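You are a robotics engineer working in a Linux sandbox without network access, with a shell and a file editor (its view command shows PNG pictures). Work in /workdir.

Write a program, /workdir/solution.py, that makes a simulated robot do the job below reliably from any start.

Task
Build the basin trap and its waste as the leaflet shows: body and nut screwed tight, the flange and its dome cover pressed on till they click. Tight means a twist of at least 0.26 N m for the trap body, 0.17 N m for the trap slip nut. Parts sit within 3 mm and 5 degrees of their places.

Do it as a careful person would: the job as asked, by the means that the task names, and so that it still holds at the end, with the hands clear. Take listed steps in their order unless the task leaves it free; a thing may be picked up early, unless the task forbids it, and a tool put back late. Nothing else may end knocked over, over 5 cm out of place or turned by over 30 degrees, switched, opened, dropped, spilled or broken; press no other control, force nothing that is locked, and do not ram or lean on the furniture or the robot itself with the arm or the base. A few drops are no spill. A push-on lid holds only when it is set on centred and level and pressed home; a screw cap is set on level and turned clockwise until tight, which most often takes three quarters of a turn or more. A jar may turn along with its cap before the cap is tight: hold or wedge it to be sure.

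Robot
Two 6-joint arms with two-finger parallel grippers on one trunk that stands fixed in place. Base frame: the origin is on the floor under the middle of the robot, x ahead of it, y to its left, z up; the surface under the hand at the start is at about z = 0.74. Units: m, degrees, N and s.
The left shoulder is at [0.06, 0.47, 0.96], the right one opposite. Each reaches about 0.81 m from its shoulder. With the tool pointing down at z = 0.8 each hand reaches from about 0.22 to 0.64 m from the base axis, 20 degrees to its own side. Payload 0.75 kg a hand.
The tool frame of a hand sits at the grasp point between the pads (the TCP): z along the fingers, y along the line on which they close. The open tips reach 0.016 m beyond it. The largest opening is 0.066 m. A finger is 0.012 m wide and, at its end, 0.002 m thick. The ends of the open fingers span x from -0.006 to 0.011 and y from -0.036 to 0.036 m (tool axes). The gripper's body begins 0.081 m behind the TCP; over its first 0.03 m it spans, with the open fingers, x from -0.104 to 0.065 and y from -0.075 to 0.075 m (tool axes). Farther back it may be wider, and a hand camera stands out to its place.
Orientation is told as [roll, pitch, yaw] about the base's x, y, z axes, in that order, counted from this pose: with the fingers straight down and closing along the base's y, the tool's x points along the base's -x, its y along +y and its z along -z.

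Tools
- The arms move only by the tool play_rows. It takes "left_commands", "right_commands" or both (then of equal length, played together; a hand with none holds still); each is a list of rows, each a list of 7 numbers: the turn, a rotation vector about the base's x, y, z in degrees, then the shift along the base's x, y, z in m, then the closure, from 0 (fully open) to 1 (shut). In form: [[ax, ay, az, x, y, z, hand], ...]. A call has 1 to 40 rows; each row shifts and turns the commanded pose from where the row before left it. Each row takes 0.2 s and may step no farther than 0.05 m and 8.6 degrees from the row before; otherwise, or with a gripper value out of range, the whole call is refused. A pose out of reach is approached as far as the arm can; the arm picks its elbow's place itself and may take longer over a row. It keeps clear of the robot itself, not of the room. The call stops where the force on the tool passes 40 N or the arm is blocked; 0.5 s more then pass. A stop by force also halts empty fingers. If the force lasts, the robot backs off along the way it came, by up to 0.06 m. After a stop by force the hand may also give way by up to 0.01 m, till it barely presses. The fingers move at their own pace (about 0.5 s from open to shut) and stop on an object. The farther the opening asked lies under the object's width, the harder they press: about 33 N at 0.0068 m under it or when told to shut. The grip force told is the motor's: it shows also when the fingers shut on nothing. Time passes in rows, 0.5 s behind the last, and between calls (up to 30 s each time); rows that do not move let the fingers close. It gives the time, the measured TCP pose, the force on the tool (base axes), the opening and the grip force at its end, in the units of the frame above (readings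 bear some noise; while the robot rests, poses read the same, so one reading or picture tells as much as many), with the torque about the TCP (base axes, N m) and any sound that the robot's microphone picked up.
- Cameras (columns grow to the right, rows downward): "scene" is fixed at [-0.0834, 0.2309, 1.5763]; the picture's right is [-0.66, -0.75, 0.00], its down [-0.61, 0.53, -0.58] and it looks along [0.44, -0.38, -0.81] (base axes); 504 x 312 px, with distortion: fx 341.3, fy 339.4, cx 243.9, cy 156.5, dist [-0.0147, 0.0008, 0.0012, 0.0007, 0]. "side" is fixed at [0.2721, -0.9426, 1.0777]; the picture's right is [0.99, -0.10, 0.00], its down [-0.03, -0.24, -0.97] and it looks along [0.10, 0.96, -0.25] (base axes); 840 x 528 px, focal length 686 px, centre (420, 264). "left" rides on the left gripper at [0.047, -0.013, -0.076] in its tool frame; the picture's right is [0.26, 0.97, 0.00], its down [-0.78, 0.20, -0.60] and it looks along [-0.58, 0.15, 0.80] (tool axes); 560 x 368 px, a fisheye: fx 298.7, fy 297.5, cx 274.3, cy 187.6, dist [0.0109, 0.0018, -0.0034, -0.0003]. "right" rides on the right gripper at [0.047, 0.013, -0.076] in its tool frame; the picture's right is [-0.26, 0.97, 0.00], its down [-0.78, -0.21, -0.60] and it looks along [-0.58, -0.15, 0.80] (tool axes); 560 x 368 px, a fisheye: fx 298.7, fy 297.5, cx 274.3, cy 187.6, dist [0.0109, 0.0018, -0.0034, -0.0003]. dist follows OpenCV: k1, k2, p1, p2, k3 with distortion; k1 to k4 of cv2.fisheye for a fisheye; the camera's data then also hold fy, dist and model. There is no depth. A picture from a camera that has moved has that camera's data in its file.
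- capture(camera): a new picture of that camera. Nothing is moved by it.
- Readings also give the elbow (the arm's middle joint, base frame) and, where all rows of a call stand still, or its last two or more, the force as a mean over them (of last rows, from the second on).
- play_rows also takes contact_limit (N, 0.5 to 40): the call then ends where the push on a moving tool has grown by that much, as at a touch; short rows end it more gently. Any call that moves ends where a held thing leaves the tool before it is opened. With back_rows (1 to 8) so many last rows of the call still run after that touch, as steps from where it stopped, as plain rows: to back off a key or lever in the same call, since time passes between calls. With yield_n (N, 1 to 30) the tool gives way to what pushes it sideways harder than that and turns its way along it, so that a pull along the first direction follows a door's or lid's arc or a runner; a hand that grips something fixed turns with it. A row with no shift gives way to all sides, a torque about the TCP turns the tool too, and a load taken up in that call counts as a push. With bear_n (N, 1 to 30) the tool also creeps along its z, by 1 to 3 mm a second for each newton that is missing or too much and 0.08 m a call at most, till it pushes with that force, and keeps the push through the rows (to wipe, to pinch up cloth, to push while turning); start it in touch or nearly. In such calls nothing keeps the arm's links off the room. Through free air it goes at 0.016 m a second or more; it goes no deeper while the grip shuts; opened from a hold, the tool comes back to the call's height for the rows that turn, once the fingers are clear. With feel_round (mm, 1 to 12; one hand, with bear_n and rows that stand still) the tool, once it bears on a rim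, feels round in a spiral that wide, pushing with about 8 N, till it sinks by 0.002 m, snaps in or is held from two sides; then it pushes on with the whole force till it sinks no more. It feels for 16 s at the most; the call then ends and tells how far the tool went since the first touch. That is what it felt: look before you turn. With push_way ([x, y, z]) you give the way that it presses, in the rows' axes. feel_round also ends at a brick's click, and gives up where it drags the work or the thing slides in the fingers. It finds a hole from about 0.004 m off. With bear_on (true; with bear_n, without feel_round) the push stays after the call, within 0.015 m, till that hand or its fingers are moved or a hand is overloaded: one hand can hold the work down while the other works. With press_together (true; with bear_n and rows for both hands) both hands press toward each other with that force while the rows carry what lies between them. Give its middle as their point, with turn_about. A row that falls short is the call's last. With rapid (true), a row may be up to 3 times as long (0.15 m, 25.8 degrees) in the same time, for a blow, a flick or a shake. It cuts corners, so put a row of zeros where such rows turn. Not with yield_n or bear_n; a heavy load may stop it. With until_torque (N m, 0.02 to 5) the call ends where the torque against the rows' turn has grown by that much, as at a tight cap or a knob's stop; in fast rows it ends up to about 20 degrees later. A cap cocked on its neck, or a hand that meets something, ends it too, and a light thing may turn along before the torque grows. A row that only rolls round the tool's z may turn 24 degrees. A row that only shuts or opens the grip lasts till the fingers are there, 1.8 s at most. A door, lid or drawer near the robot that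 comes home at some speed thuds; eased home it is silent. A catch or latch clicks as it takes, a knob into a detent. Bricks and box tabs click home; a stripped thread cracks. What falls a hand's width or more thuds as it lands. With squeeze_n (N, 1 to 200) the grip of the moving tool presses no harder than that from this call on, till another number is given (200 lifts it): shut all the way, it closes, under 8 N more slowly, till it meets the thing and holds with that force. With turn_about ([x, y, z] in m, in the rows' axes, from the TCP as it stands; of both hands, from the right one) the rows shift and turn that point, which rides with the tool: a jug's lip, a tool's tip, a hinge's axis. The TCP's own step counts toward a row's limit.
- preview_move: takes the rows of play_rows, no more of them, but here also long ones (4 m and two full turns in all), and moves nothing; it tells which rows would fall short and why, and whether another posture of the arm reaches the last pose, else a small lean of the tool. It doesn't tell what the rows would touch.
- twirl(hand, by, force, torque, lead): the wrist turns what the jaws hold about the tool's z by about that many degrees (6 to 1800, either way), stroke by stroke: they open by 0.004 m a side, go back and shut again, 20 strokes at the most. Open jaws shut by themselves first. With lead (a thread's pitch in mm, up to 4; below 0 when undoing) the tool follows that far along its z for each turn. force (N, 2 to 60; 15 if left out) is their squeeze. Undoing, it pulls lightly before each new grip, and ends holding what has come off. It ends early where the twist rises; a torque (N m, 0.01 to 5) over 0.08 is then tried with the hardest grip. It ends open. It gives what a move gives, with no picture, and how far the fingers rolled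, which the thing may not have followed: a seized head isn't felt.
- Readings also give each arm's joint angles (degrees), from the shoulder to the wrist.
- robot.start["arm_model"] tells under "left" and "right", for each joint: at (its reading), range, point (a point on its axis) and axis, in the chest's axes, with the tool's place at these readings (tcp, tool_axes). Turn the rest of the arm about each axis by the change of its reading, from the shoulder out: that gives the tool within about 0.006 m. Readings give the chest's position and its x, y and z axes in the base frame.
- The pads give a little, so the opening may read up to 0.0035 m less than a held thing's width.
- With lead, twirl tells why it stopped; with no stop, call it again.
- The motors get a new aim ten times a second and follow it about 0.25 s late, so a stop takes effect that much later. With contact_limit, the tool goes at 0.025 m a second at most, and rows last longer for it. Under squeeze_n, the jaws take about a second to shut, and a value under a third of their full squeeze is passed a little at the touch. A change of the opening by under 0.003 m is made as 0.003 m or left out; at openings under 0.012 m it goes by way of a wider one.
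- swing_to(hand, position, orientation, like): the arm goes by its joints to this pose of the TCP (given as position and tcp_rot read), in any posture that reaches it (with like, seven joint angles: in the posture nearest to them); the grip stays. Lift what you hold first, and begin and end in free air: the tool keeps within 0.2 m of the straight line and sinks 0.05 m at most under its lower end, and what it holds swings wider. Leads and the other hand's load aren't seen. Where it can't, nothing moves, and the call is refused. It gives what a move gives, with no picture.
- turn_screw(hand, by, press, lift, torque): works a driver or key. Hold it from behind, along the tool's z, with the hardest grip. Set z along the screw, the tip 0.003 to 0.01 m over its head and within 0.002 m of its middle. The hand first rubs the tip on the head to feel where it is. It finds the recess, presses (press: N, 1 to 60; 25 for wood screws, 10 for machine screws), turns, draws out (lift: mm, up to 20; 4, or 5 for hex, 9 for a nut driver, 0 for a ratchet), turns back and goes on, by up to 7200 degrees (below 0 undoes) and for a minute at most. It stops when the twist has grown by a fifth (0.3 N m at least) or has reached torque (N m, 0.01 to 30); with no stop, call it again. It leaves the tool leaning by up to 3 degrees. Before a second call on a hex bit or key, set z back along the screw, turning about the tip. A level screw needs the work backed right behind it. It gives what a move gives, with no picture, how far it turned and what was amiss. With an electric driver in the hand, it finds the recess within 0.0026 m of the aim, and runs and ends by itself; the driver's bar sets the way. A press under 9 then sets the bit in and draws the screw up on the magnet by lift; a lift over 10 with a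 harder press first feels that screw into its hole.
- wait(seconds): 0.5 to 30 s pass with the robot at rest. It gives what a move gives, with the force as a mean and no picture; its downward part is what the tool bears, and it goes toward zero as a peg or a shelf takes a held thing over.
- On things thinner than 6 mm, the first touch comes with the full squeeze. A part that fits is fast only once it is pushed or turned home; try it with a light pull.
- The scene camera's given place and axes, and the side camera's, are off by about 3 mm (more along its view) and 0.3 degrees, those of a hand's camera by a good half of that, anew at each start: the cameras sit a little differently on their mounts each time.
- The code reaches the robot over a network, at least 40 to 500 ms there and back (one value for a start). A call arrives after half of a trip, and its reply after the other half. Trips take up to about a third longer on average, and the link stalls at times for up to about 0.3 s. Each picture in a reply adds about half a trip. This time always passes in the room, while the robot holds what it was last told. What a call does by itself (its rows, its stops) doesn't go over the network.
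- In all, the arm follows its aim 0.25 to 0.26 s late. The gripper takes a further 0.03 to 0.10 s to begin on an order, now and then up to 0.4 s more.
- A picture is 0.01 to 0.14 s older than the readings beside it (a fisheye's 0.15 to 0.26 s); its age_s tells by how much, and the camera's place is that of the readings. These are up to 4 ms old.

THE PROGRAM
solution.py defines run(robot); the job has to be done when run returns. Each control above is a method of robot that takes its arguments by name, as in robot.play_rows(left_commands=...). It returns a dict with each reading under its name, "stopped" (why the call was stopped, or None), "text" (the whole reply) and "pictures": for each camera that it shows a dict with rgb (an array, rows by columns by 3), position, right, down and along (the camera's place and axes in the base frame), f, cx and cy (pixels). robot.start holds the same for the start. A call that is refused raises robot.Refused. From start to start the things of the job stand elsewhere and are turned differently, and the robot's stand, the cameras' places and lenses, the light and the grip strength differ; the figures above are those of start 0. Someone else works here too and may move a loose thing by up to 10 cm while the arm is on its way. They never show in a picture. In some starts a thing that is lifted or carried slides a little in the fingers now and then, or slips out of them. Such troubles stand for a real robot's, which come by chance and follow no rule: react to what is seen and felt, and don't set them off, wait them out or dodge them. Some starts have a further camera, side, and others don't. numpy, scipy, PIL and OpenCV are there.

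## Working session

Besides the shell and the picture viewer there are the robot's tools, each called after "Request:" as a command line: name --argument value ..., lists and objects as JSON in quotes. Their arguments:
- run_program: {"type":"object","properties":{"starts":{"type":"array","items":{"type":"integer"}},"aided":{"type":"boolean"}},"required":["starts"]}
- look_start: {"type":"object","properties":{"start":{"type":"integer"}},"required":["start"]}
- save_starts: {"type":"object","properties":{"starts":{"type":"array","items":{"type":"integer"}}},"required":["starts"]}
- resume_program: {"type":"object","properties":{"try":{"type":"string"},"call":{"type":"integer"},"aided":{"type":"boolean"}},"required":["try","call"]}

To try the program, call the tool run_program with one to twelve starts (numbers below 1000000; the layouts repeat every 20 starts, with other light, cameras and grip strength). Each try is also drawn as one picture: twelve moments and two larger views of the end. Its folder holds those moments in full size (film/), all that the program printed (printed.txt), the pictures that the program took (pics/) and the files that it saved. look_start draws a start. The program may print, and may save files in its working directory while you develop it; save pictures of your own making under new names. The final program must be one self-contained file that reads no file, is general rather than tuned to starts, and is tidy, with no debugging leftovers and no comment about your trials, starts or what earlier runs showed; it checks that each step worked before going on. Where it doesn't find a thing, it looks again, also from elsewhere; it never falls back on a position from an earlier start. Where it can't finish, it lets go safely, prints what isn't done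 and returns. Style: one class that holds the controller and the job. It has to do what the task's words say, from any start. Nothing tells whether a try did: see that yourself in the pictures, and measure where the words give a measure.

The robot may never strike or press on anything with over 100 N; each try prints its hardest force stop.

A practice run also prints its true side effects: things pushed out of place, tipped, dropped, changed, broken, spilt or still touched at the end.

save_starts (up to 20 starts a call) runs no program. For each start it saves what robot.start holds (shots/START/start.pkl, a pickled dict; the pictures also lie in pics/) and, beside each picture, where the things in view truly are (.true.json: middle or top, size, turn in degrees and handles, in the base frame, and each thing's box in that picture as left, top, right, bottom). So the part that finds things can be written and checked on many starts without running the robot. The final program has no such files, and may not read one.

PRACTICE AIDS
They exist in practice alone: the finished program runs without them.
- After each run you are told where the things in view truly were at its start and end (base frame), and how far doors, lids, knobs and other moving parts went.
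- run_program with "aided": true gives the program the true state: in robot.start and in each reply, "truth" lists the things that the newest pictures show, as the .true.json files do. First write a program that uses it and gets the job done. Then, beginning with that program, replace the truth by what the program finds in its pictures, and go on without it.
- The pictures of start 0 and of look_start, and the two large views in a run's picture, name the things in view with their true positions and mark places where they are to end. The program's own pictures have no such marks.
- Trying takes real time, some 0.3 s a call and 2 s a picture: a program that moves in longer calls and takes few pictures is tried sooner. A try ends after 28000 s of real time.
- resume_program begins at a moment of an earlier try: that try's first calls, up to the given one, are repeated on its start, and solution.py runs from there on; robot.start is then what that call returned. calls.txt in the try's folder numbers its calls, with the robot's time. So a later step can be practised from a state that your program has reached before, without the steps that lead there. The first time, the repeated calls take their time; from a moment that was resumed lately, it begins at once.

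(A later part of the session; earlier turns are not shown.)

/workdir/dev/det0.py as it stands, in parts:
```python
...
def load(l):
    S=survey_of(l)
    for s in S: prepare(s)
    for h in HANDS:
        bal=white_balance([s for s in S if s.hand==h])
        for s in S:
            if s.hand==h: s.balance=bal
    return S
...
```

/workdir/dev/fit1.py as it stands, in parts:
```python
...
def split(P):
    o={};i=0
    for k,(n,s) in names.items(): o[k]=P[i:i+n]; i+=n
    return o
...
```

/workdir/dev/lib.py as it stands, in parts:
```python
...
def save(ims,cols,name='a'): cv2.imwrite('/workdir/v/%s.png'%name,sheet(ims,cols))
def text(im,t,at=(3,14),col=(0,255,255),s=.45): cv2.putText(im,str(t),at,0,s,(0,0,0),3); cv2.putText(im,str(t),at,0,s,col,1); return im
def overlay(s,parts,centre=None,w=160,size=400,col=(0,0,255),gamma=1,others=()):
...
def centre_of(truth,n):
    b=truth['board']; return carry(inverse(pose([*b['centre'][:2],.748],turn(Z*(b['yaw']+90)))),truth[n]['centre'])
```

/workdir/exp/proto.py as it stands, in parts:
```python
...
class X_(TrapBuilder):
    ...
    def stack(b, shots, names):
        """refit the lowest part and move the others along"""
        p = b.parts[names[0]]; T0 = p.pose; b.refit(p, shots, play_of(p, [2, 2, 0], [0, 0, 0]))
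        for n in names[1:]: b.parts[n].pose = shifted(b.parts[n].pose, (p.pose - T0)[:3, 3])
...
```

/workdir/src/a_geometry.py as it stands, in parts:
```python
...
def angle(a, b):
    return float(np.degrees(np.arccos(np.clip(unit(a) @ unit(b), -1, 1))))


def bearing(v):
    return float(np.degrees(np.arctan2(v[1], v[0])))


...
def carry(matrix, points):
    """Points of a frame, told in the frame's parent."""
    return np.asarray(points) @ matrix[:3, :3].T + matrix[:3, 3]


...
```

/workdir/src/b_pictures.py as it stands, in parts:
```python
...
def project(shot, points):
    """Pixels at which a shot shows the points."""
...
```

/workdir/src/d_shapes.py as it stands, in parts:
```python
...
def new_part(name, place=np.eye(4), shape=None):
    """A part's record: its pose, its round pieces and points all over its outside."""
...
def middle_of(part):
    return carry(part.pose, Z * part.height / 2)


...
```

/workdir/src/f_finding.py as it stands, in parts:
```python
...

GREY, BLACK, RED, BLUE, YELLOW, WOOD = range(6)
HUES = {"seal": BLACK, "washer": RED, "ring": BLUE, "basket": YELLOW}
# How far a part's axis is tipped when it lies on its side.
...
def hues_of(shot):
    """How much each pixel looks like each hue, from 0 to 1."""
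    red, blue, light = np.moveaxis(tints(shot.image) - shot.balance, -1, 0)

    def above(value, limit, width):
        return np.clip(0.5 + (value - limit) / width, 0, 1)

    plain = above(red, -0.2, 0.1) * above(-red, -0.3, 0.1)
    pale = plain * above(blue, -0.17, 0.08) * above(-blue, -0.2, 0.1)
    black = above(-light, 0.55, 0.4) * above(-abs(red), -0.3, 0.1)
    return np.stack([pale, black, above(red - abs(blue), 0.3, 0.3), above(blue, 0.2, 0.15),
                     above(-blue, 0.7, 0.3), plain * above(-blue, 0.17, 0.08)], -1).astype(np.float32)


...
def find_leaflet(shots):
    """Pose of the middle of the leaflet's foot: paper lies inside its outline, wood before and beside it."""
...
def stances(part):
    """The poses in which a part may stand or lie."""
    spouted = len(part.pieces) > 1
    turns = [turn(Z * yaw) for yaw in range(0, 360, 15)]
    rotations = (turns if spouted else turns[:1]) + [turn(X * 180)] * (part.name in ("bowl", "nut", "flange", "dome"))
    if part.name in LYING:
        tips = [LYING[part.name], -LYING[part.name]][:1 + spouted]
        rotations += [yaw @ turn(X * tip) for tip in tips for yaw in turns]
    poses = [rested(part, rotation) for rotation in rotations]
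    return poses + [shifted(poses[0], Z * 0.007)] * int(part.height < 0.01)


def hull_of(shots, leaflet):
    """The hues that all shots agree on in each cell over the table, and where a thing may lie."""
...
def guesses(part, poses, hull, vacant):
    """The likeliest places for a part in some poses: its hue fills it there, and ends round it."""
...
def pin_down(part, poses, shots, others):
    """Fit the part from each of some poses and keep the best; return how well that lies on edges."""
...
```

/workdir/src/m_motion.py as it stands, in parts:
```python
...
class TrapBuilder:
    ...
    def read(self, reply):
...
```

```bash
cd /workdir && cat exp/proto.py && cat dev/harness.py dev/lib.py dev/det0.py dev/det1.py
```

```text
# prototypes for the mechanical experiments
GRIPS = {'bowl': (.028, .056, 15), 'seal': (.002, .057, 3), 'body': (.072, .041, 30), 'pipe': (.092, .032, 15), 'washer': (.005, .0406, 4), 'ring': (.0015, .0406, 4),
         'nut': (.014, .051, 15), 'flange': (.0445, .059, 20), 'basket': (.031, .012, 10), 'dome': (.005, .052, 15)}
STIFF = []
class X_(TrapBuilder):
    def play(s, arm, aims, **o):
        TrapBuilder.play(s, arm, aims, **o); s.note(arm)
    def note(s, arm):
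        r = s.reply; LOG.append(('stiff', {}, dict(h=arm.name, aim=arm.aim, q=arm.q, f=r.get(arm.name + '_mean force') or r[arm.name + '_ft_force'], t=r[arm.name + '_torque']), s.robot.n))
    def look(s, arm, tag=''): return keep(TrapBuilder.look(s, arm), tag)
    def force(s, arm): return np.array(s.reply[arm.name + '_ft_force'])
    def init(b):
        shots = [keep(s, 'survey') for s in b.survey()]; b.robot.capture(camera='scene')
        B = inverse(board_frame())
        for n in GRIPS:
            t = TRUTH[n]; R = turn(Z * (t['yaw'] - TRUTH['board']['yaw'] - 90))
            p = b.parts[n] = new_part(n, pose(true_at(n) - R @ [0.013 * (n == 'body'), 0, t['size'][2] / 2], R))
        for n, p in b.parts.items():
            b.refit(p, shots, play_of(p, [3, 3, 0], [0, 0, 4 * (n == 'body')]))
        for n in ('seal', 'washer', 'ring'): b.fixtures.append(new_part('long rails' if n == 'seal' else 'short rails', pose(b.parts[n].pose[:3, 3] * [1, 1, 0])))
        b.leaflet = pose(true_at('leaflet') * [1, 1, 0] - [.0965, 0, 0], turn(Z * (TRUTH['leaflet']['yaw'] - TRUTH['board']['yaw'])))
    def refit(b, p, shots, F, reach=10, tag=''):
        T0 = p.pose; oth = [x for x in b.parts.values() if x is not p]
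        a = seek(p, shots, oth, F, reach); c = polish(p, shots, oth, F)
        print('  fit', p.name, tag, round(a, 2), round(c, 2), 'at', p.pose[:3, 3] * 1e3, 'lean', np.degrees(p.pose[:2, 2]), 'moved', step_between(T0, p.pose)[:3] * 1e3)
        for s in shots[-2:]: s.drawn = {**getattr(s, 'drawn', {}), p.name: p.pose}
        return c
    def grasp_pose(b, p, axes, x=.002, depth=.005):
        h = GRIPS[p.name][0]; return pose(carry(p.pose, Z * h) - axes @ [x, 0, .016 - depth], axes)
    def pick(b, arm, n, depth=.005, x=.002, rolls=range(-90, 91, 15), leans=(0, 8, 16, 24, 32), lift=.03):
        p = b.parts[n]; h, w, sq = GRIPS[n]; gap = min(FULL_GAP, w + .02); hd = bearing(p.pose[:3, 3] - b.shoulder(arm)); opts = []
        for roll, lean in product(rolls, leans):
            axes = turn(Z * (hd + roll)) @ turn(-Y * lean) @ FINGERS_DOWN; T = b.grasp_pose(p, axes, x, depth); q = b.joints(arm, T, HOME)
            qh = b.joints(arm, shifted(T, -axes[:, 2] * .05), HOME)
            if q is None or qh is None: continue
            c = b.clearance(arm, q, gap, but=[p]); opts.append((lean + b.strain(q) + 5e3 * max(.004 - c, 0), c, roll, lean, axes, qh))
        _, c, roll, lean, axes, qh = min(opts, key=lambda o: o[0]); print('pick', n, 'roll', roll, 'lean', lean, 'clear', round(c * 1e3, 1))
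        b.travel(arm, qh); b.set_grip(arm, gap); s1 = b.look(arm, n + ' hover'); b.refit(p, [s1], play_of(p, [3, 3, 0], [0, 0, 4 * (n == 'body')]))
        b.settle(arm, shifted(b.grasp_pose(p, axes, x, depth), -axes[:, 2] * max(.012, p.height - h + depth + .005)), MM, 2)
        T = b.grasp_pose(p, axes, x, depth); b.settle(arm, T, .7 * MM, 3); print('  at grasp', step_between(b.tool(arm), T)[:3] * 1e3)
        b.set_grip(arm, 0, squeeze_n=sq); b.play(arm, [arm.aim] * 3); print('  gap', arm.gap, 'force', b.reply[arm.name + '_grasp_force'])
        arm.held, arm.hold = p, inverse(b.tool(arm)) @ p.pose
        if lift:
            b.steer(arm, b.way_up(arm, arm.q, lift)); b.inhand(arm)
    def inhand(b, arm, shots=None):
        p = arm.held; shots = shots or [b.look(arm, p.name + ' held')]; T = shots[0].tool if shots[0].hand == arm.name else b.tool(arm); p.pose = T @ arm.hold
        b.refit(p, shots, play_of(p, [2, 2, 1.5], [1, 3, 2 * (p.name == 'body')], T[:3, :3], carry(p.pose, Z * GRIPS[p.name][0])), 14, 'in hand')
        arm.hold = inverse(T) @ p.pose; print('    hold: grip point', carry(arm.hold, Z * GRIPS[p.name][0]) * 1e3, 'axis', np.degrees(arm.hold[:2, 2]), 'gap', arm.gap)
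    def tool_for(b, arm, foot, axis=Z):
        T = b.tool(arm); P = T @ arm.hold; return pose(foot, turn_onto(P[:3, 2], axis) @ P[:3, :3]) @ inverse(arm.hold)
    def bring(b, arm, foot, prefer=0):
        T = b.tool_for(arm, foot); opts = []
        for yaw in range(-180, 180, 10):
            q = b.joints(arm, turned(T, turn(Z * yaw), foot), HOME)
            if q is not None: opts.append((b.strain(q) + abs(q[5] - prefer) / 10, q))
        b.travel(arm, min(opts, key=lambda o: o[0])[1])
    def report(b, arm, foot, tag=''):
        P = b.tool(arm) @ arm.hold; print('   ', tag, 'foot err', (P[:3, 3] - foot) * 1e3, 'F', b.force(arm), 'gap', arm.gap)
    def lower(b, arm, foot, heights, free=False):
        for z in heights:
            b.steer(arm, b.line(arm, arm.q, b.tool_for(arm, foot + Z * z * MM), 2.5 * MM), free); b.report(arm, foot, 'to %+.1f' % z)
    def release(b, arm, up=.05, extra=.012):
        p = arm.held; arm.held = None; b.set_grip(arm, min(FULL_GAP, arm.gap + extra), squeeze_n=200)
        b.steer(arm, b.line(arm, arm.q, shifted(b.tool(arm), -b.tool(arm)[:3, 2] * up), .01))
        return p
    def watch(b, arm, target, tag):
        o = b.other(arm)
        q = b.viewpoint(o, target, bearing(b.tool(arm)[:3, 0])); b.travel(o, q); return b.look(o, tag)
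    def pinch(b, arm, n, ang, below=.001, sq=15, lean=0):
        """wall grip; ang = yaw of the tool about z"""
        p = b.parts[n]; bore, rad = SHAPES[n][0].tubes[0, 0], SHAPES[n][0].tubes[:, 1].max(); axes = turn(Z * ang) @ turn(X * lean) @ FINGERS_DOWN
        side = 1 if arm.name == 'left' else -1
        G = lambda: pose(p.pose[:3, 3] + side * turn(Z * ang) @ Y * (bore + rad) / 2 - Z * below - axes @ [.0035, 0, .016], axes)
        b.travel(arm, b.joints(arm, shifted(G(), Z * .04), HOME)); s = b.look(arm, n + ' hover'); b.refit(p, [s], play_of(p, [3, 3, 0], [0, 0, 0]))
        b.set_grip(arm, .014); T = G()
        b.settle(arm, shifted(T, Z * .012), MM, 2); b.settle(arm, T, .6 * MM, 4); print('  at grasp', step_between(b.tool(arm), T)[:3] * 1e3)
        b.set_grip(arm, 0, squeeze_n=sq); b.play(arm, [arm.aim] * 3); print('  gap', arm.gap, 'force', b.reply[arm.name + '_grasp_force'])
        arm.held, arm.hold = p, inverse(b.tool(arm)) @ p.pose
        b.steer(arm, b.way_up(arm, arm.q, .03)); print('  gap', arm.gap); b.inring(arm); tell(n)
    def inring(b, arm, shots=None):
        p = arm.held; shots = shots or [b.look(arm, p.name + ' held')]; T = b.tool(arm); p.pose = T @ arm.hold
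        b.refit(p, shots, play_of(p, [2, .7, 1], [12, 4, 0], T[:3, :3], carry(T, [.0035, 0, .013])), 20, 'in hand')
        b.refit(p, shots, play_of(p, [2, .7, 1], [4, 3, 0], T[:3, :3], carry(T, [.0035, 0, .013])), 10, 'in hand')
        arm.hold = inverse(T) @ p.pose; print('    hold: foot', arm.hold[:3, 3] * 1e3, 'axis', np.degrees(arm.hold[:2, 2]), 'gap', arm.gap)
    def tips(b, arm, point, axes=None):
        axes = b.tool(arm)[:3, :3] if axes is None else axes; axes = turn_onto(axes[:, 2], -Z) @ axes
        return pose(point - axes @ [.0035, 0, .016], axes)
    def push(b, arm, base, heights, tag=''):
        for z in heights:
            b.steer(arm, b.line(arm, arm.q, b.tips(arm, base + Z * z * MM), 2.5 * MM), False)
            print('   ', tag, 'tips to', z, 'at', (carry(b.tool(arm), [.0035, 0, .016]) - base) * 1e3, 'F', b.force(arm), 'gap', arm.gap)
    def press(b, arm, goal, forces, step=.003, tag='', after=None):
        """goal: tool pose at the end; returns remaining height"""
        for F in forces:
            left = b.tool(arm)[2, 3] - goal[2, 3]
            b.steer(arm, b.line(arm, arm.q, shifted(goal, Z * max(left - step, -step)), 2.5 * MM), False, -Z * F)
            e = step_between(goal, b.tool(arm)); print('   ', tag, 'press', F, 'err', e[:3] * 1e3, e[3:], 'F', b.force(arm), 'gap', arm.gap)
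            if after: after()
    def relax(b, arm):
        b.play(arm, [arm.q + arm.slack[:, 0] * leverage(arm.name, arm.q)] * 2)
    def screw(b, arm, total, F, step=20, after=None, limit=.45):
        """roll joint 5 only; clockwise from above for total>0"""
        sg = 1 if jacobian(arm.name, arm.q)[5, 5] < 0 else -1; done = 0; T0 = b.tool(arm)
        while done < total - 1e-6:
            T = b.tool(arm); lat = pose(np.r_[T0[:2, 3], T[2, 3] - .0005], turn_onto(T[:3, 2], T0[:3, 2]) @ T[:3, :3])
            q = b.joints(arm, lat); rest = q + arm.slack[:, 0] * leverage(arm.name, q) + strain_for(arm.name, q, -Z * F)
            rest[5] = arm.aim[5] + sg * step; b.play(arm, [rest, rest]); done += step
            t = np.array(b.reply[arm.name + '_torque']); e = step_between(T0, b.tool(arm))
            print('    turn', done, 'q5 %.1f lag %.2f' % (arm.q[5], sg * (arm.aim[5] - arm.q[5])), 'tz', t[2], 'moved', e[:3] * 1e3, 'F', b.force(arm))
            if after: after()
            if sg * (arm.aim[5] - arm.q[5]) > np.degrees(limit / 15): break
    def state(b, *names):
        b.robot.capture(camera='scene'); print('        ', [(n, TRUTH[n]['yaw'], TRUTH[n]['tilt'], np.round((np.array(TRUTH[n]['foot_top_z']) - .748) * 1e3).tolist(), np.round(true_at(n)[:2] * 1e3).tolist()) for n in names])
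    def stack(b, shots, names):
        """refit the lowest part and move the others along"""
        p = b.parts[names[0]]; T0 = p.pose; b.refit(p, shots, play_of(p, [2, 2, 0], [0, 0, 0]))
        for n in names[1:]: b.parts[n].pose = shifted(b.parts[n].pose, (p.pose - T0)[:3, 3])
    def stroke(b, arm, axis, F, total=300, step=60, after=None):
        """turn about the vertical through axis, pressing"""
        T0 = b.tool(arm); T0 = turned(T0, turn_onto(T0[:3, 2], -Z), carry(T0, Z * .016))
        for a in np.arange(step, total + 1, step):
            z = b.tool(arm)[2, 3] - T0[2, 3]; path = []
            for u in np.arange(a - step + 7.5, a + 1, 7.5):
                path.append(b.joints(arm, shifted(turned(T0, turn(-Z * u), axis), Z * (z - .003 * (u - a + step) / 360)), path[-1] if path else None))
            b.steer(arm, path, False, -Z * F)
            e = step_between(turned(T0, turn(-Z * a), axis), b.tool(arm))
            print('    turn', a, 'q5 %.1f lag %.2f' % (arm.q[5], arm.aim[5] - arm.q[5]), 'tz', b.reply[arm.name + '_torque'][2], 'err', e[:3] * 1e3, 'F', b.force(arm))
            if after: after()
    def sync(b, names):
        b.robot.capture(camera='scene'); c = np.array([*true_at('pipe')[:2], 0])
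        for n in names: b.parts[n].pose = pose(c + Z * SEAT[n], turn(Z * (TRUTH[n]['yaw'] + 1) * (n == 'body')))
SEAT = dict(bowl=0, seal=.036, body=.040, pipe=.066, washer=.122, ring=.129, nut=.112)


# ================================================================== dev harness (never in the final file)
import pickle, time, base64, zlib, traceback
np.set_printoptions(precision=2, suppress=True, linewidth=220)
KEYS = {'bowl': 'bowl', 'seal': 'seal', 'pipe': 'pipe', 'washer': 'washer', 'slip ring': 'ring', 'basket': 'basket', 'body': 'body',
        'nut': 'nut', 'flange': 'flange', 'dome': 'dome', 'board': 'board', 'leaflet': 'leaflet'}
LOG = []
TRUTH = {}
def note_truth(r):
    for t in r.get('truth') or []:
        for k, n in KEYS.items():
            if k in t['name'] and (n != 'leaflet') == ('leaflet' not in t['name']): TRUTH[n] = t
class Spy:
    def __init__(s, robot, n=0):
        s._r = robot; s.start = robot.start; s.n = n; note_truth(robot.start)
        LOG.append(('start', {}, robot.start, n))
    def __getattr__(s, name):
        f = getattr(s._r, name)
        if name == 'Refused': return f
        def call(**kw):
            r = f(**kw); s.n += 1; note_truth(r)
            LOG.append((name, kw, {k: v for k, v in r.items() if k != 'text' or name not in ('capture',)}, s.n))
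            if name != 'capture':
                snd = [l for l in r.get('text', '').split('\n') if any(w in l.lower() for w in ('sound', 'click', 'thud', 'heard', 'crack'))]
                if snd: print('   [%d] SOUND' % s.n, snd)
            return r
        return call
def board_frame():
    b = TRUTH['board']; return pose([*b['centre'][:2], 0.748], turn(Z * (b['yaw'] + 90)))
def true_at(n): return carry(inverse(board_frame()), TRUTH[n]['centre'])
def tell(*names):
    for n in names:
        t = TRUTH.get(n)
        if t: print('     truth', n, true_at(n) * 1e3, 'yaw', t['yaw'], 'tilt', t['tilt'], 'z', (np.array(t['foot_top_z']) - .748) * 1e3)
SHOTS = []
def keep(shot, tag=''):
    shot.tag = tag; shot.truth = dict(TRUTH); SHOTS.append(shot); return shot
def dump():
    out = []
    for s in SHOTS:
        d = dict(vars(s)); d['image'] = np.clip(s.image + .5, 0, 255).astype(np.uint8); d['rgb'] = getattr(s, 'rgb', None)
        out.append({k: v for k, v in d.items() if k not in ('slopes', 'edges')})
    pickle.dump(out, open('shots.pkl', 'wb'))
    pickle.dump(LOG, open('log.pkl', 'wb'))
def checkpoint(b, name):
    pickle.dump((b.robot.n, {k: v for k, v in vars(b).items() if k not in ('robot', 'reply')}, dict(TRUTH)), open('ck_%s.pkl' % name, 'wb'))
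    print('checkpoint', name, 'call', b.robot.n)
def builder(robot, cls=None):
    cls = cls or TrapBuilder
    if CHECKPOINT is None: return cls(Spy(robot))
    n, state, truth = pickle.loads(zlib.decompress(base64.b85decode(CHECKPOINT)))
    TRUTH.update(truth); b = cls.__new__(cls); vars(b).update(state); b.robot = Spy(robot, n)
    if 'left_position' in robot.start: b.read(robot.start)
    return b
def run(robot):
    t = time.process_time()
    try: experiment(robot)
    except Exception: print(traceback.format_exc()[-1500:])
    dump(); print('cpu', round(time.process_time() - t, 1), 'calls', len(LOG), 'pictures', sum(l[0] == 'capture' for l in LOG))
"""exec-able: loads src + helpers for offline work"""
import glob,sys,pickle,time
exec(''.join(open(f).read() for f in sorted(glob.glob('/workdir/src/*.py'))))
sys.path.insert(0,'/workdir/dev'); from cam0 import sheet
np.set_printoptions(precision=2,suppress=True,linewidth=220)
def rundir(n,s=None): return sorted(glob.glob('/workdir/runs/%03d_start%s'%(n,'*' if s is None else s)))[0]
def load_shots(n,s=None):
    out=[]
    for d in pickle.load(open(rundir(n,s)+'/shots.pkl','rb')):
        sh=SimpleNamespace(**d); sh.image=sh.image.astype(np.float32); out.append(sh)
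    return out
def bgr(shot): return np.ascontiguousarray(np.clip(shot.image[...,::-1],0,255).astype(np.uint8))
def save(ims,cols,name='a'): cv2.imwrite('/workdir/v/%s.png'%name,sheet(ims,cols))
def text(im,t,at=(3,14),col=(0,255,255),s=.45): cv2.putText(im,str(t),at,0,s,(0,0,0),3); cv2.putText(im,str(t),at,0,s,col,1); return im
def overlay(s,parts,centre=None,w=160,size=400,col=(0,0,255),gamma=1,others=()):
    c=project(s,centre if centre is not None else carry(parts[0].pose,Z*SHAPES[parts[0].name][0].tubes[:,3].max()/2)); k=size/w
    im=cv2.resize(cv2.getRectSubPix(bgr(s),(w,w),tuple(map(float,np.clip(c,-500,1000)))),(size,size),interpolation=cv2.INTER_CUBIC); eye=s.camera[:3,3]
    im=(255*(im/255.)**gamma).astype(np.uint8)
    for p in parts:
        pts,_=edges_of(p,eye,4*np.linalg.norm(eye-p.pose[:3,3])/300); pts=pts[~hidden(pts,eye,[*parts,*others])]
        for u in (project(s,pts)-c)*k+(size-1)/2:
            if abs(u).max()<2000: cv2.circle(im,(int(u[0]*8),int(u[1]*8)),7,col if p.name!='washer' else (255,255,0),-1,cv2.LINE_AA,3)
    return im[::-1,::-1].copy()
def P(name,T): return new_part(name,T)
def truth_pose(truth,n):
    b=truth['board']; B=inverse(pose([*b['centre'][:2],.748],turn(Z*(b['yaw']+90)))); t=truth[n]
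    c=carry(B,t['centre']); R=turn(Z*(t['yaw']-b['yaw']-90))
    return pose(c-R@[0.013*(n=='body'),0,t['size'][2]/2],R)
def survey_of(l): return load_shots(28+(l>=10),20+l)
def state_of(l): return pickle.load(open(rundir(28+(l>=10),20+l)+'/ck_cal.pkl','rb'))
def centre_of(truth,n):
    b=truth['board']; return carry(inverse(pose([*b['centre'][:2],.748],turn(Z*(b['yaw']+90)))),truth[n]['centre'])
exec(open('/workdir/dev/lib.py').read())
NAMES=['bowl','seal','body','pipe','washer','ring','nut','flange','basket','dome']
def load(l):
    S=survey_of(l)
    for s in S: prepare(s)
    for h in HANDS:
        bal=white_balance([s for s in S if s.hand==h])
        for s in S:
            if s.hand==h: s.balance=bal
    return S
if __name__=='__main__':
  ims=[]
  for l in map(int,sys.argv[1:]):
    S=load(l); tr=S[-1].truth; t=time.time(); Lf=find_leaflet(S)
    if 'leaflet' in tr: print('leaflet',Lf[:2,3]*1e3,round(bearing(Lf[:3,0]),1),'true',(centre_of(tr,'leaflet')[:2]-.0965*Lf[:2,0])*1e3,tr['leaflet']['yaw']-tr['board']['yaw'],round(time.time()-t,1))
    t=time.time(); pts=FIELD+Z*floor_under(FIELD)[...,None]; V=hues_at(pts.reshape(len(pts),-1,3),S).reshape(*pts.shape[:3],-1); print('vol',round(time.time()-t,1))
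    op=off_leaflet(FIELD[:,:,3].reshape(-1,3),Lf).reshape(FIELD.shape[:2])>.005
    ims+=[cv2.resize((np.clip(V[::-1,::-1,k,[WOOD,GREY,GREY]]*[.5,1,1]*(.5+.5*op[::-1,::-1,None]),0,1)*255).astype(np.uint8),None,fx=2,fy=2) for k in (0,3,7)]
    for n in NAMES:
        p=new_part(n); t=time.time(); G=guesses(p,stances(p),V,op,5); c=centre_of(tr,n)
        print(n,tr[n]['tilt'],[(round(float(s),2),int(np.linalg.norm(carry(T,[.013*(n=='body'),0,p.height/2])-c)*1e3),int(angle(T[:3,2],Z))) for s,T in G],round(time.time()-t,1))
  save(ims,3)
__name__='x'; exec(open('/workdir/dev/det0.py').read())
FIX=[new_part(name, pose([x, y, 0])) for name, x, y in (("nest", 0.025, 0), ("stub", 0.095, -0.135), ("peg", 0.09, 0.15))]
for l in map(int,sys.argv[1:]):
    S=load(l); tr=S[-1].truth; t=time.time(); Lf=find_leaflet(S); hull,vac=hull_of(S,Lf); done=[]; out=[]
    for n in ['washer','ring','basket','body','bowl','nut','pipe','dome','flange','seal']:
        p=new_part(n); G=guesses(p,stances(p),hull,vac); c=centre_of(tr,n); mid=lambda T:carry(T,[.013*(n=='body'),0,p.height/2])
        sc=pin_down(p,G,S,done); e=np.linalg.norm(mid(p.pose)-c)*1e3; tl=angle(p.pose[:3,2],Z)
        wrong=[s for s,T in pin_down.results if np.linalg.norm(mid(T)-mid(p.pose))>.008 or angle(T[:3,2],p.pose[:3,2])>30 and n!='pipe']
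        bad=e>3 or abs(tl-tr[n]['tilt'])>5
        out.append('%s%s %.2f/%.2f %.1f %d/%d'%('**'*bool(bad),n[:3],sc,max(wrong+[0]),e,tl,tr[n]['tilt']))
        done.append(p); vac&=distance_to(FIELD[:,:,3].reshape(-1,3),[p]).reshape(vac.shape)>.008
    print(l,' | '.join(out),'t%d'%(time.time()-t),flush=True)
```

View /workdir/start0/pics/000_scene.png

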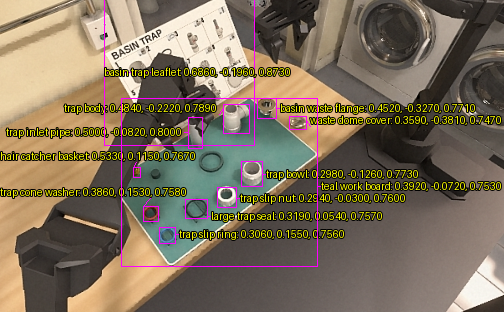

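```bash
cd /workdir && cat > dev/det2.py <<'EOF'
__name__='x'; exec(open('/workdir/dev/det0.py').read())
n=sys.argv[1]; ims=[]
for l in map(int,sys.argv[2:]):
    S=load(l); tr=S[-1].truth; c=centre_of(tr,n)
    print(l,c*1e3,tr[n]['tilt'],tr[n]['yaw']-tr['board']['yaw'],tr[n]['size'],(np.array(tr[n]['foot_top_z'])-.748)*1e3)
    near=sorted(S,key=lambda s:np.linalg.norm(s.camera[:3,3]-c))
    k=0
    for s in near:
        u=project(s,c)
        if not(20<u[0]<540 and 20<u[1]<350) or not s.free[int(u[1]),int(u[0])]: continue
        ims.append(text(overlay(s,[],c,110,220),'%d d%d'%(l,1e3*np.linalg.norm(s.camera[:3,3]-c)))); k+=1
        if k==6:break
    ims+=[np.zeros((220,220,3),np.uint8)]*(6-k)
save(ims,6)
EOF
python dev/det2.py flange 1 2 4 5 7 12 15
```

```text
1 [  33. -307.   16.] 78 77.0 [0.059, 0.059, 0.046] [-30.  61.]
2 [ -34.27 -351.02   15.  ] 0 235.0 [0.059, 0.059, 0.046] [-8. 38.]
4 [  16.34 -305.76   16.  ] 78 -77.0 [0.059, 0.059, 0.046] [-30.  61.]
5 [  29.35 -306.53   16.  ] 78 135.0 [0.059, 0.059, 0.046] [-24.  56.]
7 [-108. -315.   15.] 0 166.0 [0.059, 0.059, 0.046] [-8. 38.]
12 [-104. -314.   15.] 0 23.0 [0.059, 0.059, 0.046] [-8. 38.]
15 [ -45. -286.   19.] 13 65.0 [0.059, 0.059, 0.046] [-12.  50.]
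```

View /workdir/v/a.png

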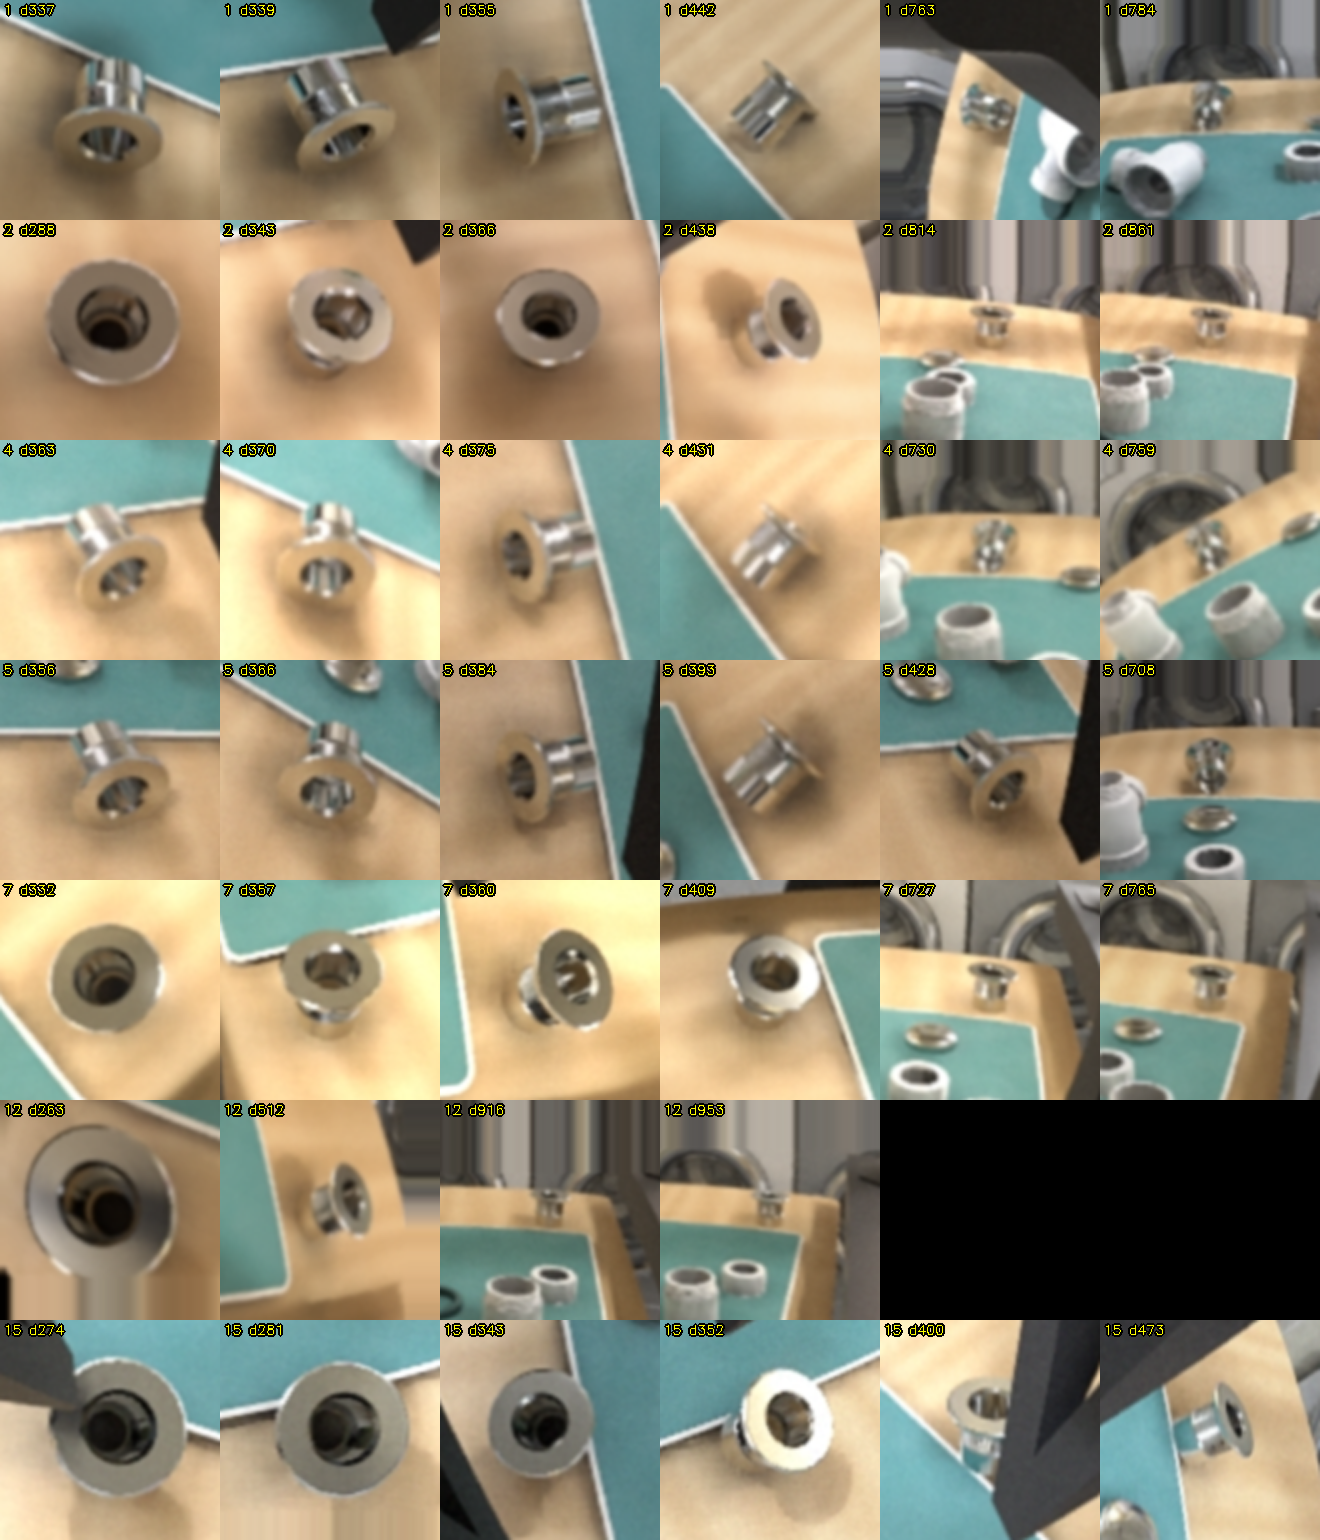

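```bash
cd /workdir && python - <<'EOF'
import re
s=open('src/f_finding.py').read()
s=s.replace('''GREY, BLACK, RED, BLUE, YELLOW, WOOD = range(6)
HUES = {"seal": BLACK, "washer": RED, "ring": BLUE, "basket": YELLOW}''','''GREY, BLACK, RED, BLUE, YELLOW, WOOD, CHROME = range(7)
HUES = {"seal": BLACK, "washer": RED, "ring": BLUE, "basket": YELLOW, "flange": CHROME, "dome": CHROME}''')
s=s.replace('''    return np.stack([pale, black, above(red - abs(blue), 0.3, 0.3), above(blue, 0.2, 0.15),
                     above(-blue, 0.7, 0.3), plain * above(-blue, 0.17, 0.08)], -1).astype(np.float32)''','''    busy = cv2.GaussianBlur(abs(light - cv2.GaussianBlur(light, (0, 0), 3)), (0, 0), 2)
    return np.stack([pale, black, above(red - abs(blue), 0.3, 0.3), above(blue, 0.2, 0.15), above(-blue, 0.7, 0.3),
                     plain * above(-blue, 0.17, 0.08), above(busy, 0.04, 0.06)], -1).astype(np.float32)''')
open('src/f_finding.py','w').write(s)
EOF
cat > dev/det3.py <<'EOF'
__name__='x'; exec(open('/workdir/dev/det0.py').read())
ims=[]
for l in map(int,sys.argv[1:]):
    S=load(l); Lf=find_leaflet(S); hull,vac=hull_of(S,Lf)
    ims+=[text(cv2.resize((np.clip(hull[::-1,::-1,k,[CHROME]*3]*(.4+.6*vac[::-1,::-1,None]),0,1)*255).astype(np.uint8),None,fx=1.6,fy=1.6),l) for k in (2,5,9)]
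save(ims,3)
EOF
python dev/det3.py 1 2 4 7 12 9
```

```text
(no output)
```

View /workdir/v/a.png

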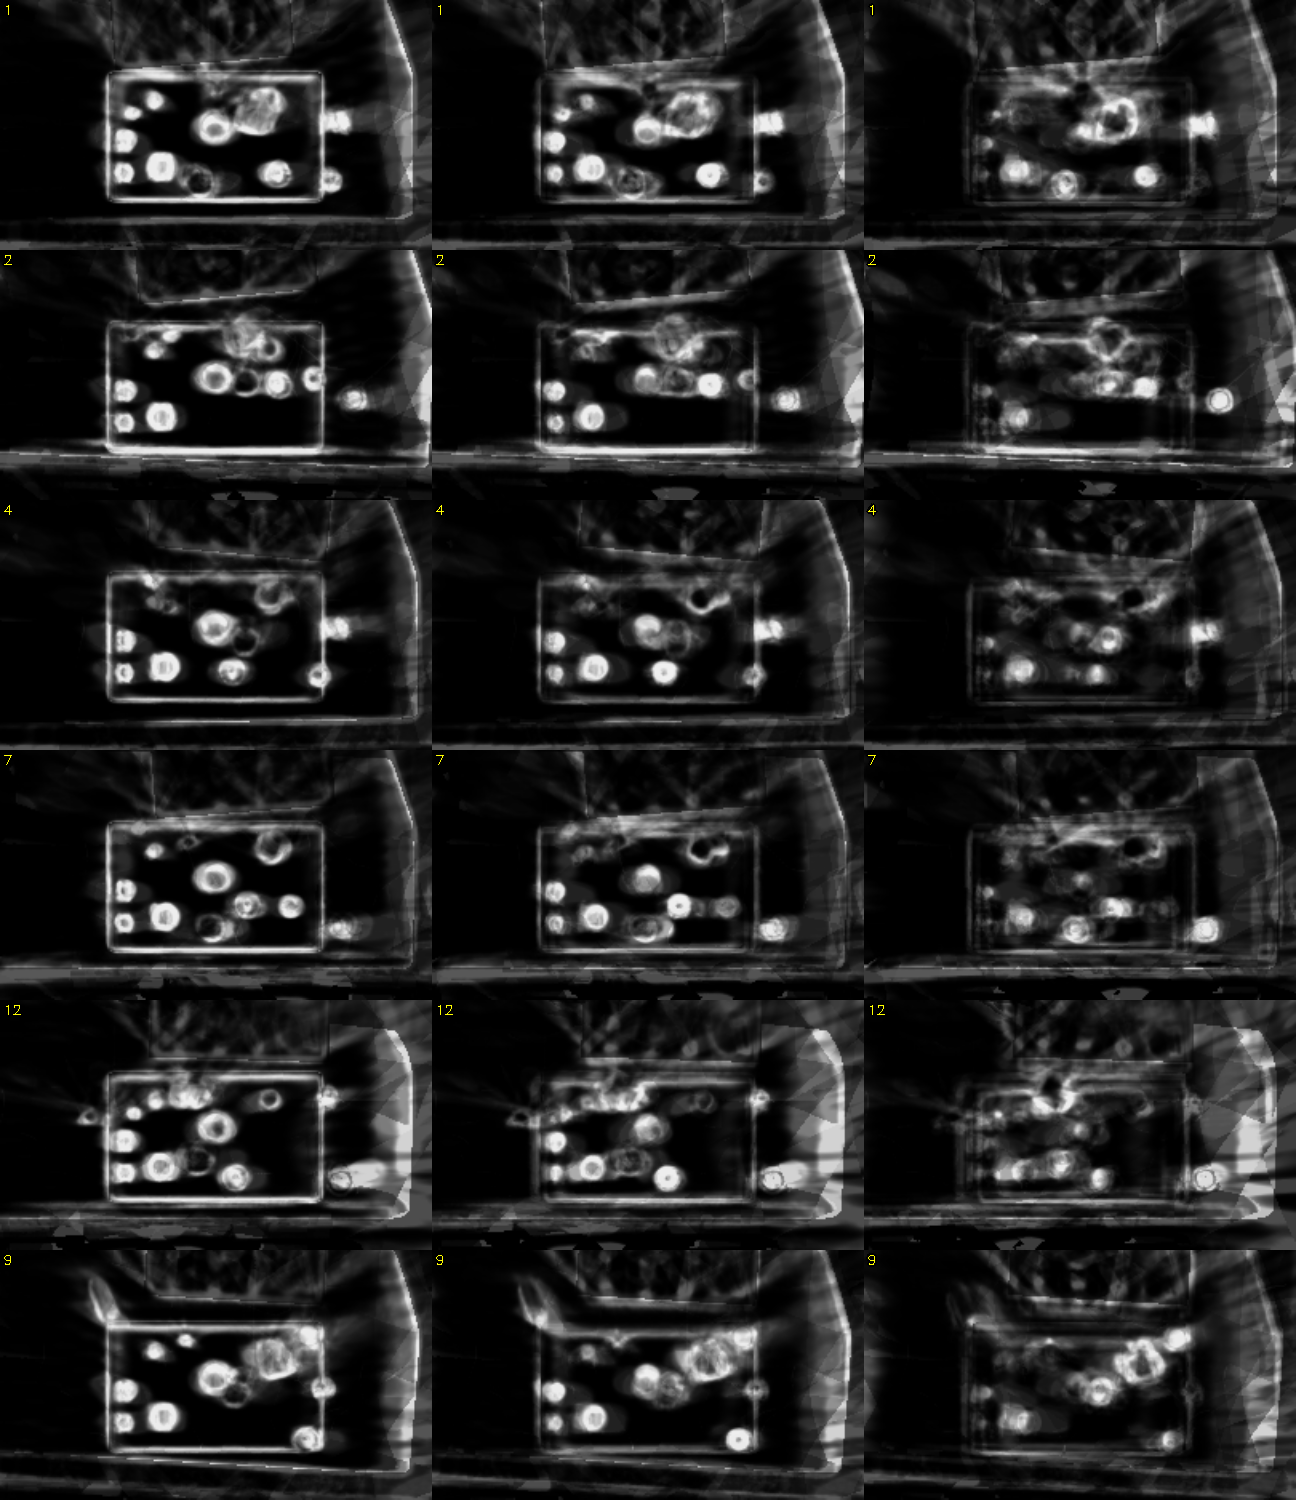

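```bash
cd /workdir && python - <<'EOF'
s=open('src/f_finding.py').read()
s=s.replace('''plain * above(-blue, 0.17, 0.08), above(busy, 0.04, 0.06)], -1)''','''plain * above(-blue, 0.17, 0.08), chrome], -1)''')
s=s.replace('''(0, 0), 3)), (0, 0), 2)
''','''(0, 0), 3)), (0, 0), 2)
    chrome = above(busy, 0.045, 0.06) * above(red, -0.2, 0.15) * (1 - black)
''')
s=s.replace('''(part.name in ("bowl", "nut", "flange", "dome"))''','''(part.name in ("bowl", "nut", "flange"))''')
open('src/f_finding.py','w').write(s)
s=open('dev/det1.py').read()
s=s.replace("['washer','ring','basket','body','bowl','nut','pipe','dome','flange','seal']","['washer','ring','basket','seal','body','bowl','nut','pipe','flange','dome']")
open('dev/det1.py','w').write(s)
EOF
export OMP_NUM_THREADS=1 OPENBLAS_NUM_THREADS=1; (python dev/det1.py 0 1 2 3 4 5 6 7 8 9 > /tmp/a.txt &  python dev/det1.py 10 11 12 13 14 15 16 17 18 19 > /tmp/b.txt; wait); cat /tmp/a.txt /tmp/b.txt | awk -F'|' '{print substr($1,1,2), $3,"|",$4,"|",$9,"|",$10}'; grep -c '\*\*' /tmp/a.txt /tmp/b.txt;  grep -o '\*\*...' /tmp/a.txt /tmp/b.txt | sort | uniq -c
```

```text
0   bas 0.20/0.12 1.4 0/0  |  sea 0.17/0.08 1.3 2/0  |  fla 0.25/0.09 1.5 0/0  |  dom 0.21/0.08 1.7 1/0 t9
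1   bas 0.21/0.11 1.4 2/0  |  **sea 0.13/0.00 0.4 5/0  |  **fla 0.07/0.07 11.6 79/78  |  **dom 0.14/0.13 3.6 5/10 t8
2   bas 0.20/0.13 0.9 4/0  |  sea 0.16/0.07 0.3 4/0  |  fla 0.20/0.16 2.5 3/0  |  dom 0.18/0.12 1.7 1/0 t9
3   bas 0.22/0.13 1.0 2/0  |  sea 0.13/0.00 1.7 3/0  |  fla 0.24/0.07 0.6 1/0  |  dom 0.20/0.06 0.9 13/14 t8
4   bas 0.13/0.11 1.7 4/0  |  sea 0.16/0.00 2.5 2/0  |  **fla 0.06/0.06 8.3 77/78  |  dom 0.17/0.05 2.6 1/0 t9
5   bas 0.21/0.15 1.7 1/0  |  sea 0.14/0.07 1.4 0/0  |  **fla 0.07/0.07 111.6 164/78  |  **dom 0.04/0.04 95.1 10/0 t9
6   bas 0.17/0.13 1.0 2/0  |  sea 0.15/0.03 1.5 3/0  |  fla 0.26/0.06 0.6 1/0  |  dom 0.20/0.10 1.3 2/0 t9
7   bas 0.20/0.14 0.7 0/0  |  sea 0.15/0.04 1.3 1/0  |  fla 0.24/0.18 1.7 1/0  |  dom 0.23/0.10 1.2 1/0 t9
8   **bas 0.09/0.09 6.4 5/22  |  **sea 0.09/0.04 19.2 7/0  |  fla 0.20/0.12 1.3 1/0  |  dom 0.21/0.07 1.6 3/0 t9
9   bas 0.15/0.11 0.2 1/0  |  sea 0.12/0.06 2.4 1/0  |  fla 0.25/0.10 2.0 2/0  |  **dom 0.18/0.12 144.3 16/17 t9
10  bas 0.17/0.14 1.3 4/0  |  sea 0.15/0.04 1.0 2/0  |  fla 0.26/0.05 1.0 0/0  |  dom 0.19/0.07 0.8 2/0 t9
11  bas 0.26/0.14 2.0 2/0  |  sea 0.14/0.08 1.7 4/0  |  fla 0.23/0.06 1.7 1/0  |  dom 0.16/0.08 2.9 0/0 t8
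12  bas 0.18/0.13 0.7 2/0  |  sea 0.16/0.08 2.5 2/0  |  **fla 0.14/0.14 77.6 162/0  |  **dom 0.09/0.08 202.4 13/11 t7
13  bas 0.21/0.13 1.9 2/0  |  sea 0.13/0.02 2.5 4/0  |  fla 0.23/0.12 0.8 1/0  |  dom 0.23/0.05 1.2 0/0 t8
14  bas 0.17/0.11 0.5 2/0  |  sea 0.16/0.00 2.9 0/0  |  fla 0.25/0.09 1.2 1/0  |  dom 0.25/0.09 0.7 11/13 t8
15  bas 0.26/0.13 1.8 1/0  |  sea 0.14/0.05 1.1 2/0  |  fla 0.24/0.08 0.7 11/13  |  dom 0.20/0.09 1.3 1/0 t9
16  **bas 0.16/0.11 1.7 5/0  |  **sea 0.15/0.03 4.3 1/0  |  fla 0.24/0.06 1.2 2/0  |  dom 0.21/0.09 2.5 1/0 t9
17  bas 0.21/0.11 2.1 0/0  |  sea 0.15/0.01 0.7 2/0  |  fla 0.23/0.06 0.9 0/0  |  dom 0.20/0.06 1.2 2/0 t9
18  bas 0.25/0.14 1.4 1/0  |  sea 0.17/0.07 2.0 4/0  |  fla 0.23/0.06 1.0 1/0  |  dom 0.16/0.04 2.0 1/0 t8
19  bas 0.22/0.11 1.4 1/0  |  **sea 0.16/0.04 2.0 7/0  |  **fla 0.19/0.08 3.9 1/0  |  **dom 0.12/0.09 4.8 1/0 t8
/tmp/a.txt:5
/tmp/b.txt:3
      1 /tmp/a.txt:**bas
      3 /tmp/a.txt:**dom
      3 /tmp/a.txt:**fla
      2 /tmp/a.txt:**sea
      1 /tmp/b.txt:**bas
      2 /tmp/b.txt:**dom
      2 /tmp/b.txt:**fla
      2 /tmp/b.txt:**sea
```

```bash
cd /workdir && cat > dev/det4.py <<'EOF'
__name__='x'; exec(open('/workdir/dev/det0.py').read())
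ims=[]
for a in sys.argv[1:]:
    n,l=a.split(':'); l=int(l)
    S=load(l); tr=S[-1].truth; c=centre_of(tr,n); Lf=find_leaflet(S); hull,vac=hull_of(S,Lf)
    vac&=np.linalg.norm(FIELD[:,:,0,:2]-c[:2],axis=-1)<.04
    p=new_part(n); G=guesses(p,stances(p),hull,vac); sc=pin_down(p,G,S,[])
    print(a,'truth',c*1e3,tr[n]['tilt'],'guesses',[(int(np.linalg.norm(carry(T,Z*p.height/2)-c)*1e3),int(angle(T[:3,2],Z)),int(bearing(T[:3,2]))) for T in G])
    print('   ',[(round(float(s),2),int(np.linalg.norm(carry(T,Z*p.height/2)-c)*1e3),int(angle(T[:3,2],Z)),int(bearing(T[:3,2]))) for s,T in pin_down.results[1:]], (middle_of(p)-c)*1e3)
    near=sorted(S,key=lambda s:np.linalg.norm(s.camera[:3,3]-c)); k=0
    for s in near:
        u=project(s,c)
        if not(20<u[0]<540 and 20<u[1]<350) or not s.free[int(u[1]),int(u[0])]: continue
        ims.append(text(overlay(s,[p],c,90,300),'%s d%d'%(a,1e3*np.linalg.norm(s.camera[:3,3]-c)))); k+=1
        if k==4:break
    ims+=[np.zeros((300,300,3),np.uint8)]*(4-k)
save(ims,4)
EOF
python dev/det4.py flange:1 flange:4 flange:5 basket:8 seal:8
```

```text
flange:1 truth [  33. -307.   16.] 78 guesses [(27, 78, -90), (9, 78, 15), (8, 0, 0), (3, 179, -90), (9, 78, 90), (27, 78, -135), (12, 78, -60), (27, 78, 180), (29, 0, 0), (39, 179, -90), (14, 78, 149), (28, 78, -45), (33, 179, -90), (9, 78, -105)]
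    [(0.17, 1, 78, -91), (0.07, 11, 79, 30), (0.04, 11, 72, 141), (0.04, 10, 170, -154), (0.03, 39, 174, -25)] [ 0.35 -0.98 -0.3 ]
flange:4 truth [  16.34 -305.76   16.  ] 78 guesses [(26, 78, -105), (13, 78, 15), (7, 0, 0), (18, 179, -90), (27, 78, -60), (10, 78, 74), (18, 179, -90), (25, 78, -165), (12, 78, 120), (30, 0, 0), (25, 78, 135), (39, 78, 135), (10, 78, -105), (38, 179, -90)]
    [(0.15, 2, 79, -89), (0.06, 23, 87, 74), (0.06, 8, 77, 28), (0.05, 38, 4, 14), (0.04, 12, 5, 12)] [-1.65 -1.64  0.37]
flange:5 truth [  29.35 -306.53   16.  ] 78 guesses [(10, 78, -165), (6, 0, 0), (19, 78, -45), (19, 179, -90), (25, 78, 60), (10, 78, 105), (17, 179, -90), (35, 78, 135), (26, 78, -105), (25, 78, 105), (29, 0, 0), (37, 179, -90), (26, 78, 0), (14, 78, 0)]
    [(0.04, 26, 89, 64), (0.04, 14, 80, -165), (0.05, 11, 69, 7), (0.05, 13, 97, -52), (0.06, 21, 78, 90)] [-10.73  18.56   1.71]
basket:8 truth [136. 281.  14.] 22 guesses [(4, 0, 0), (15, 99, 90), (15, 99, 15), (16, 99, -120), (13, 99, 165)]
    [(0.07, 17, 77, 28), (0.09, 16, 95, 94), (0.09, 6, 5, 95), (0.07, 15, 93, 140), (0.07, 23, 115, -119)] [ 0.12  5.9  -2.59]
seal:8 truth [-75. 135.   9.] 0 guesses [(9, 0, 0)]
    [(0.09, 19, 7, -70)] [ -2.82 -16.64  -9.24]
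```

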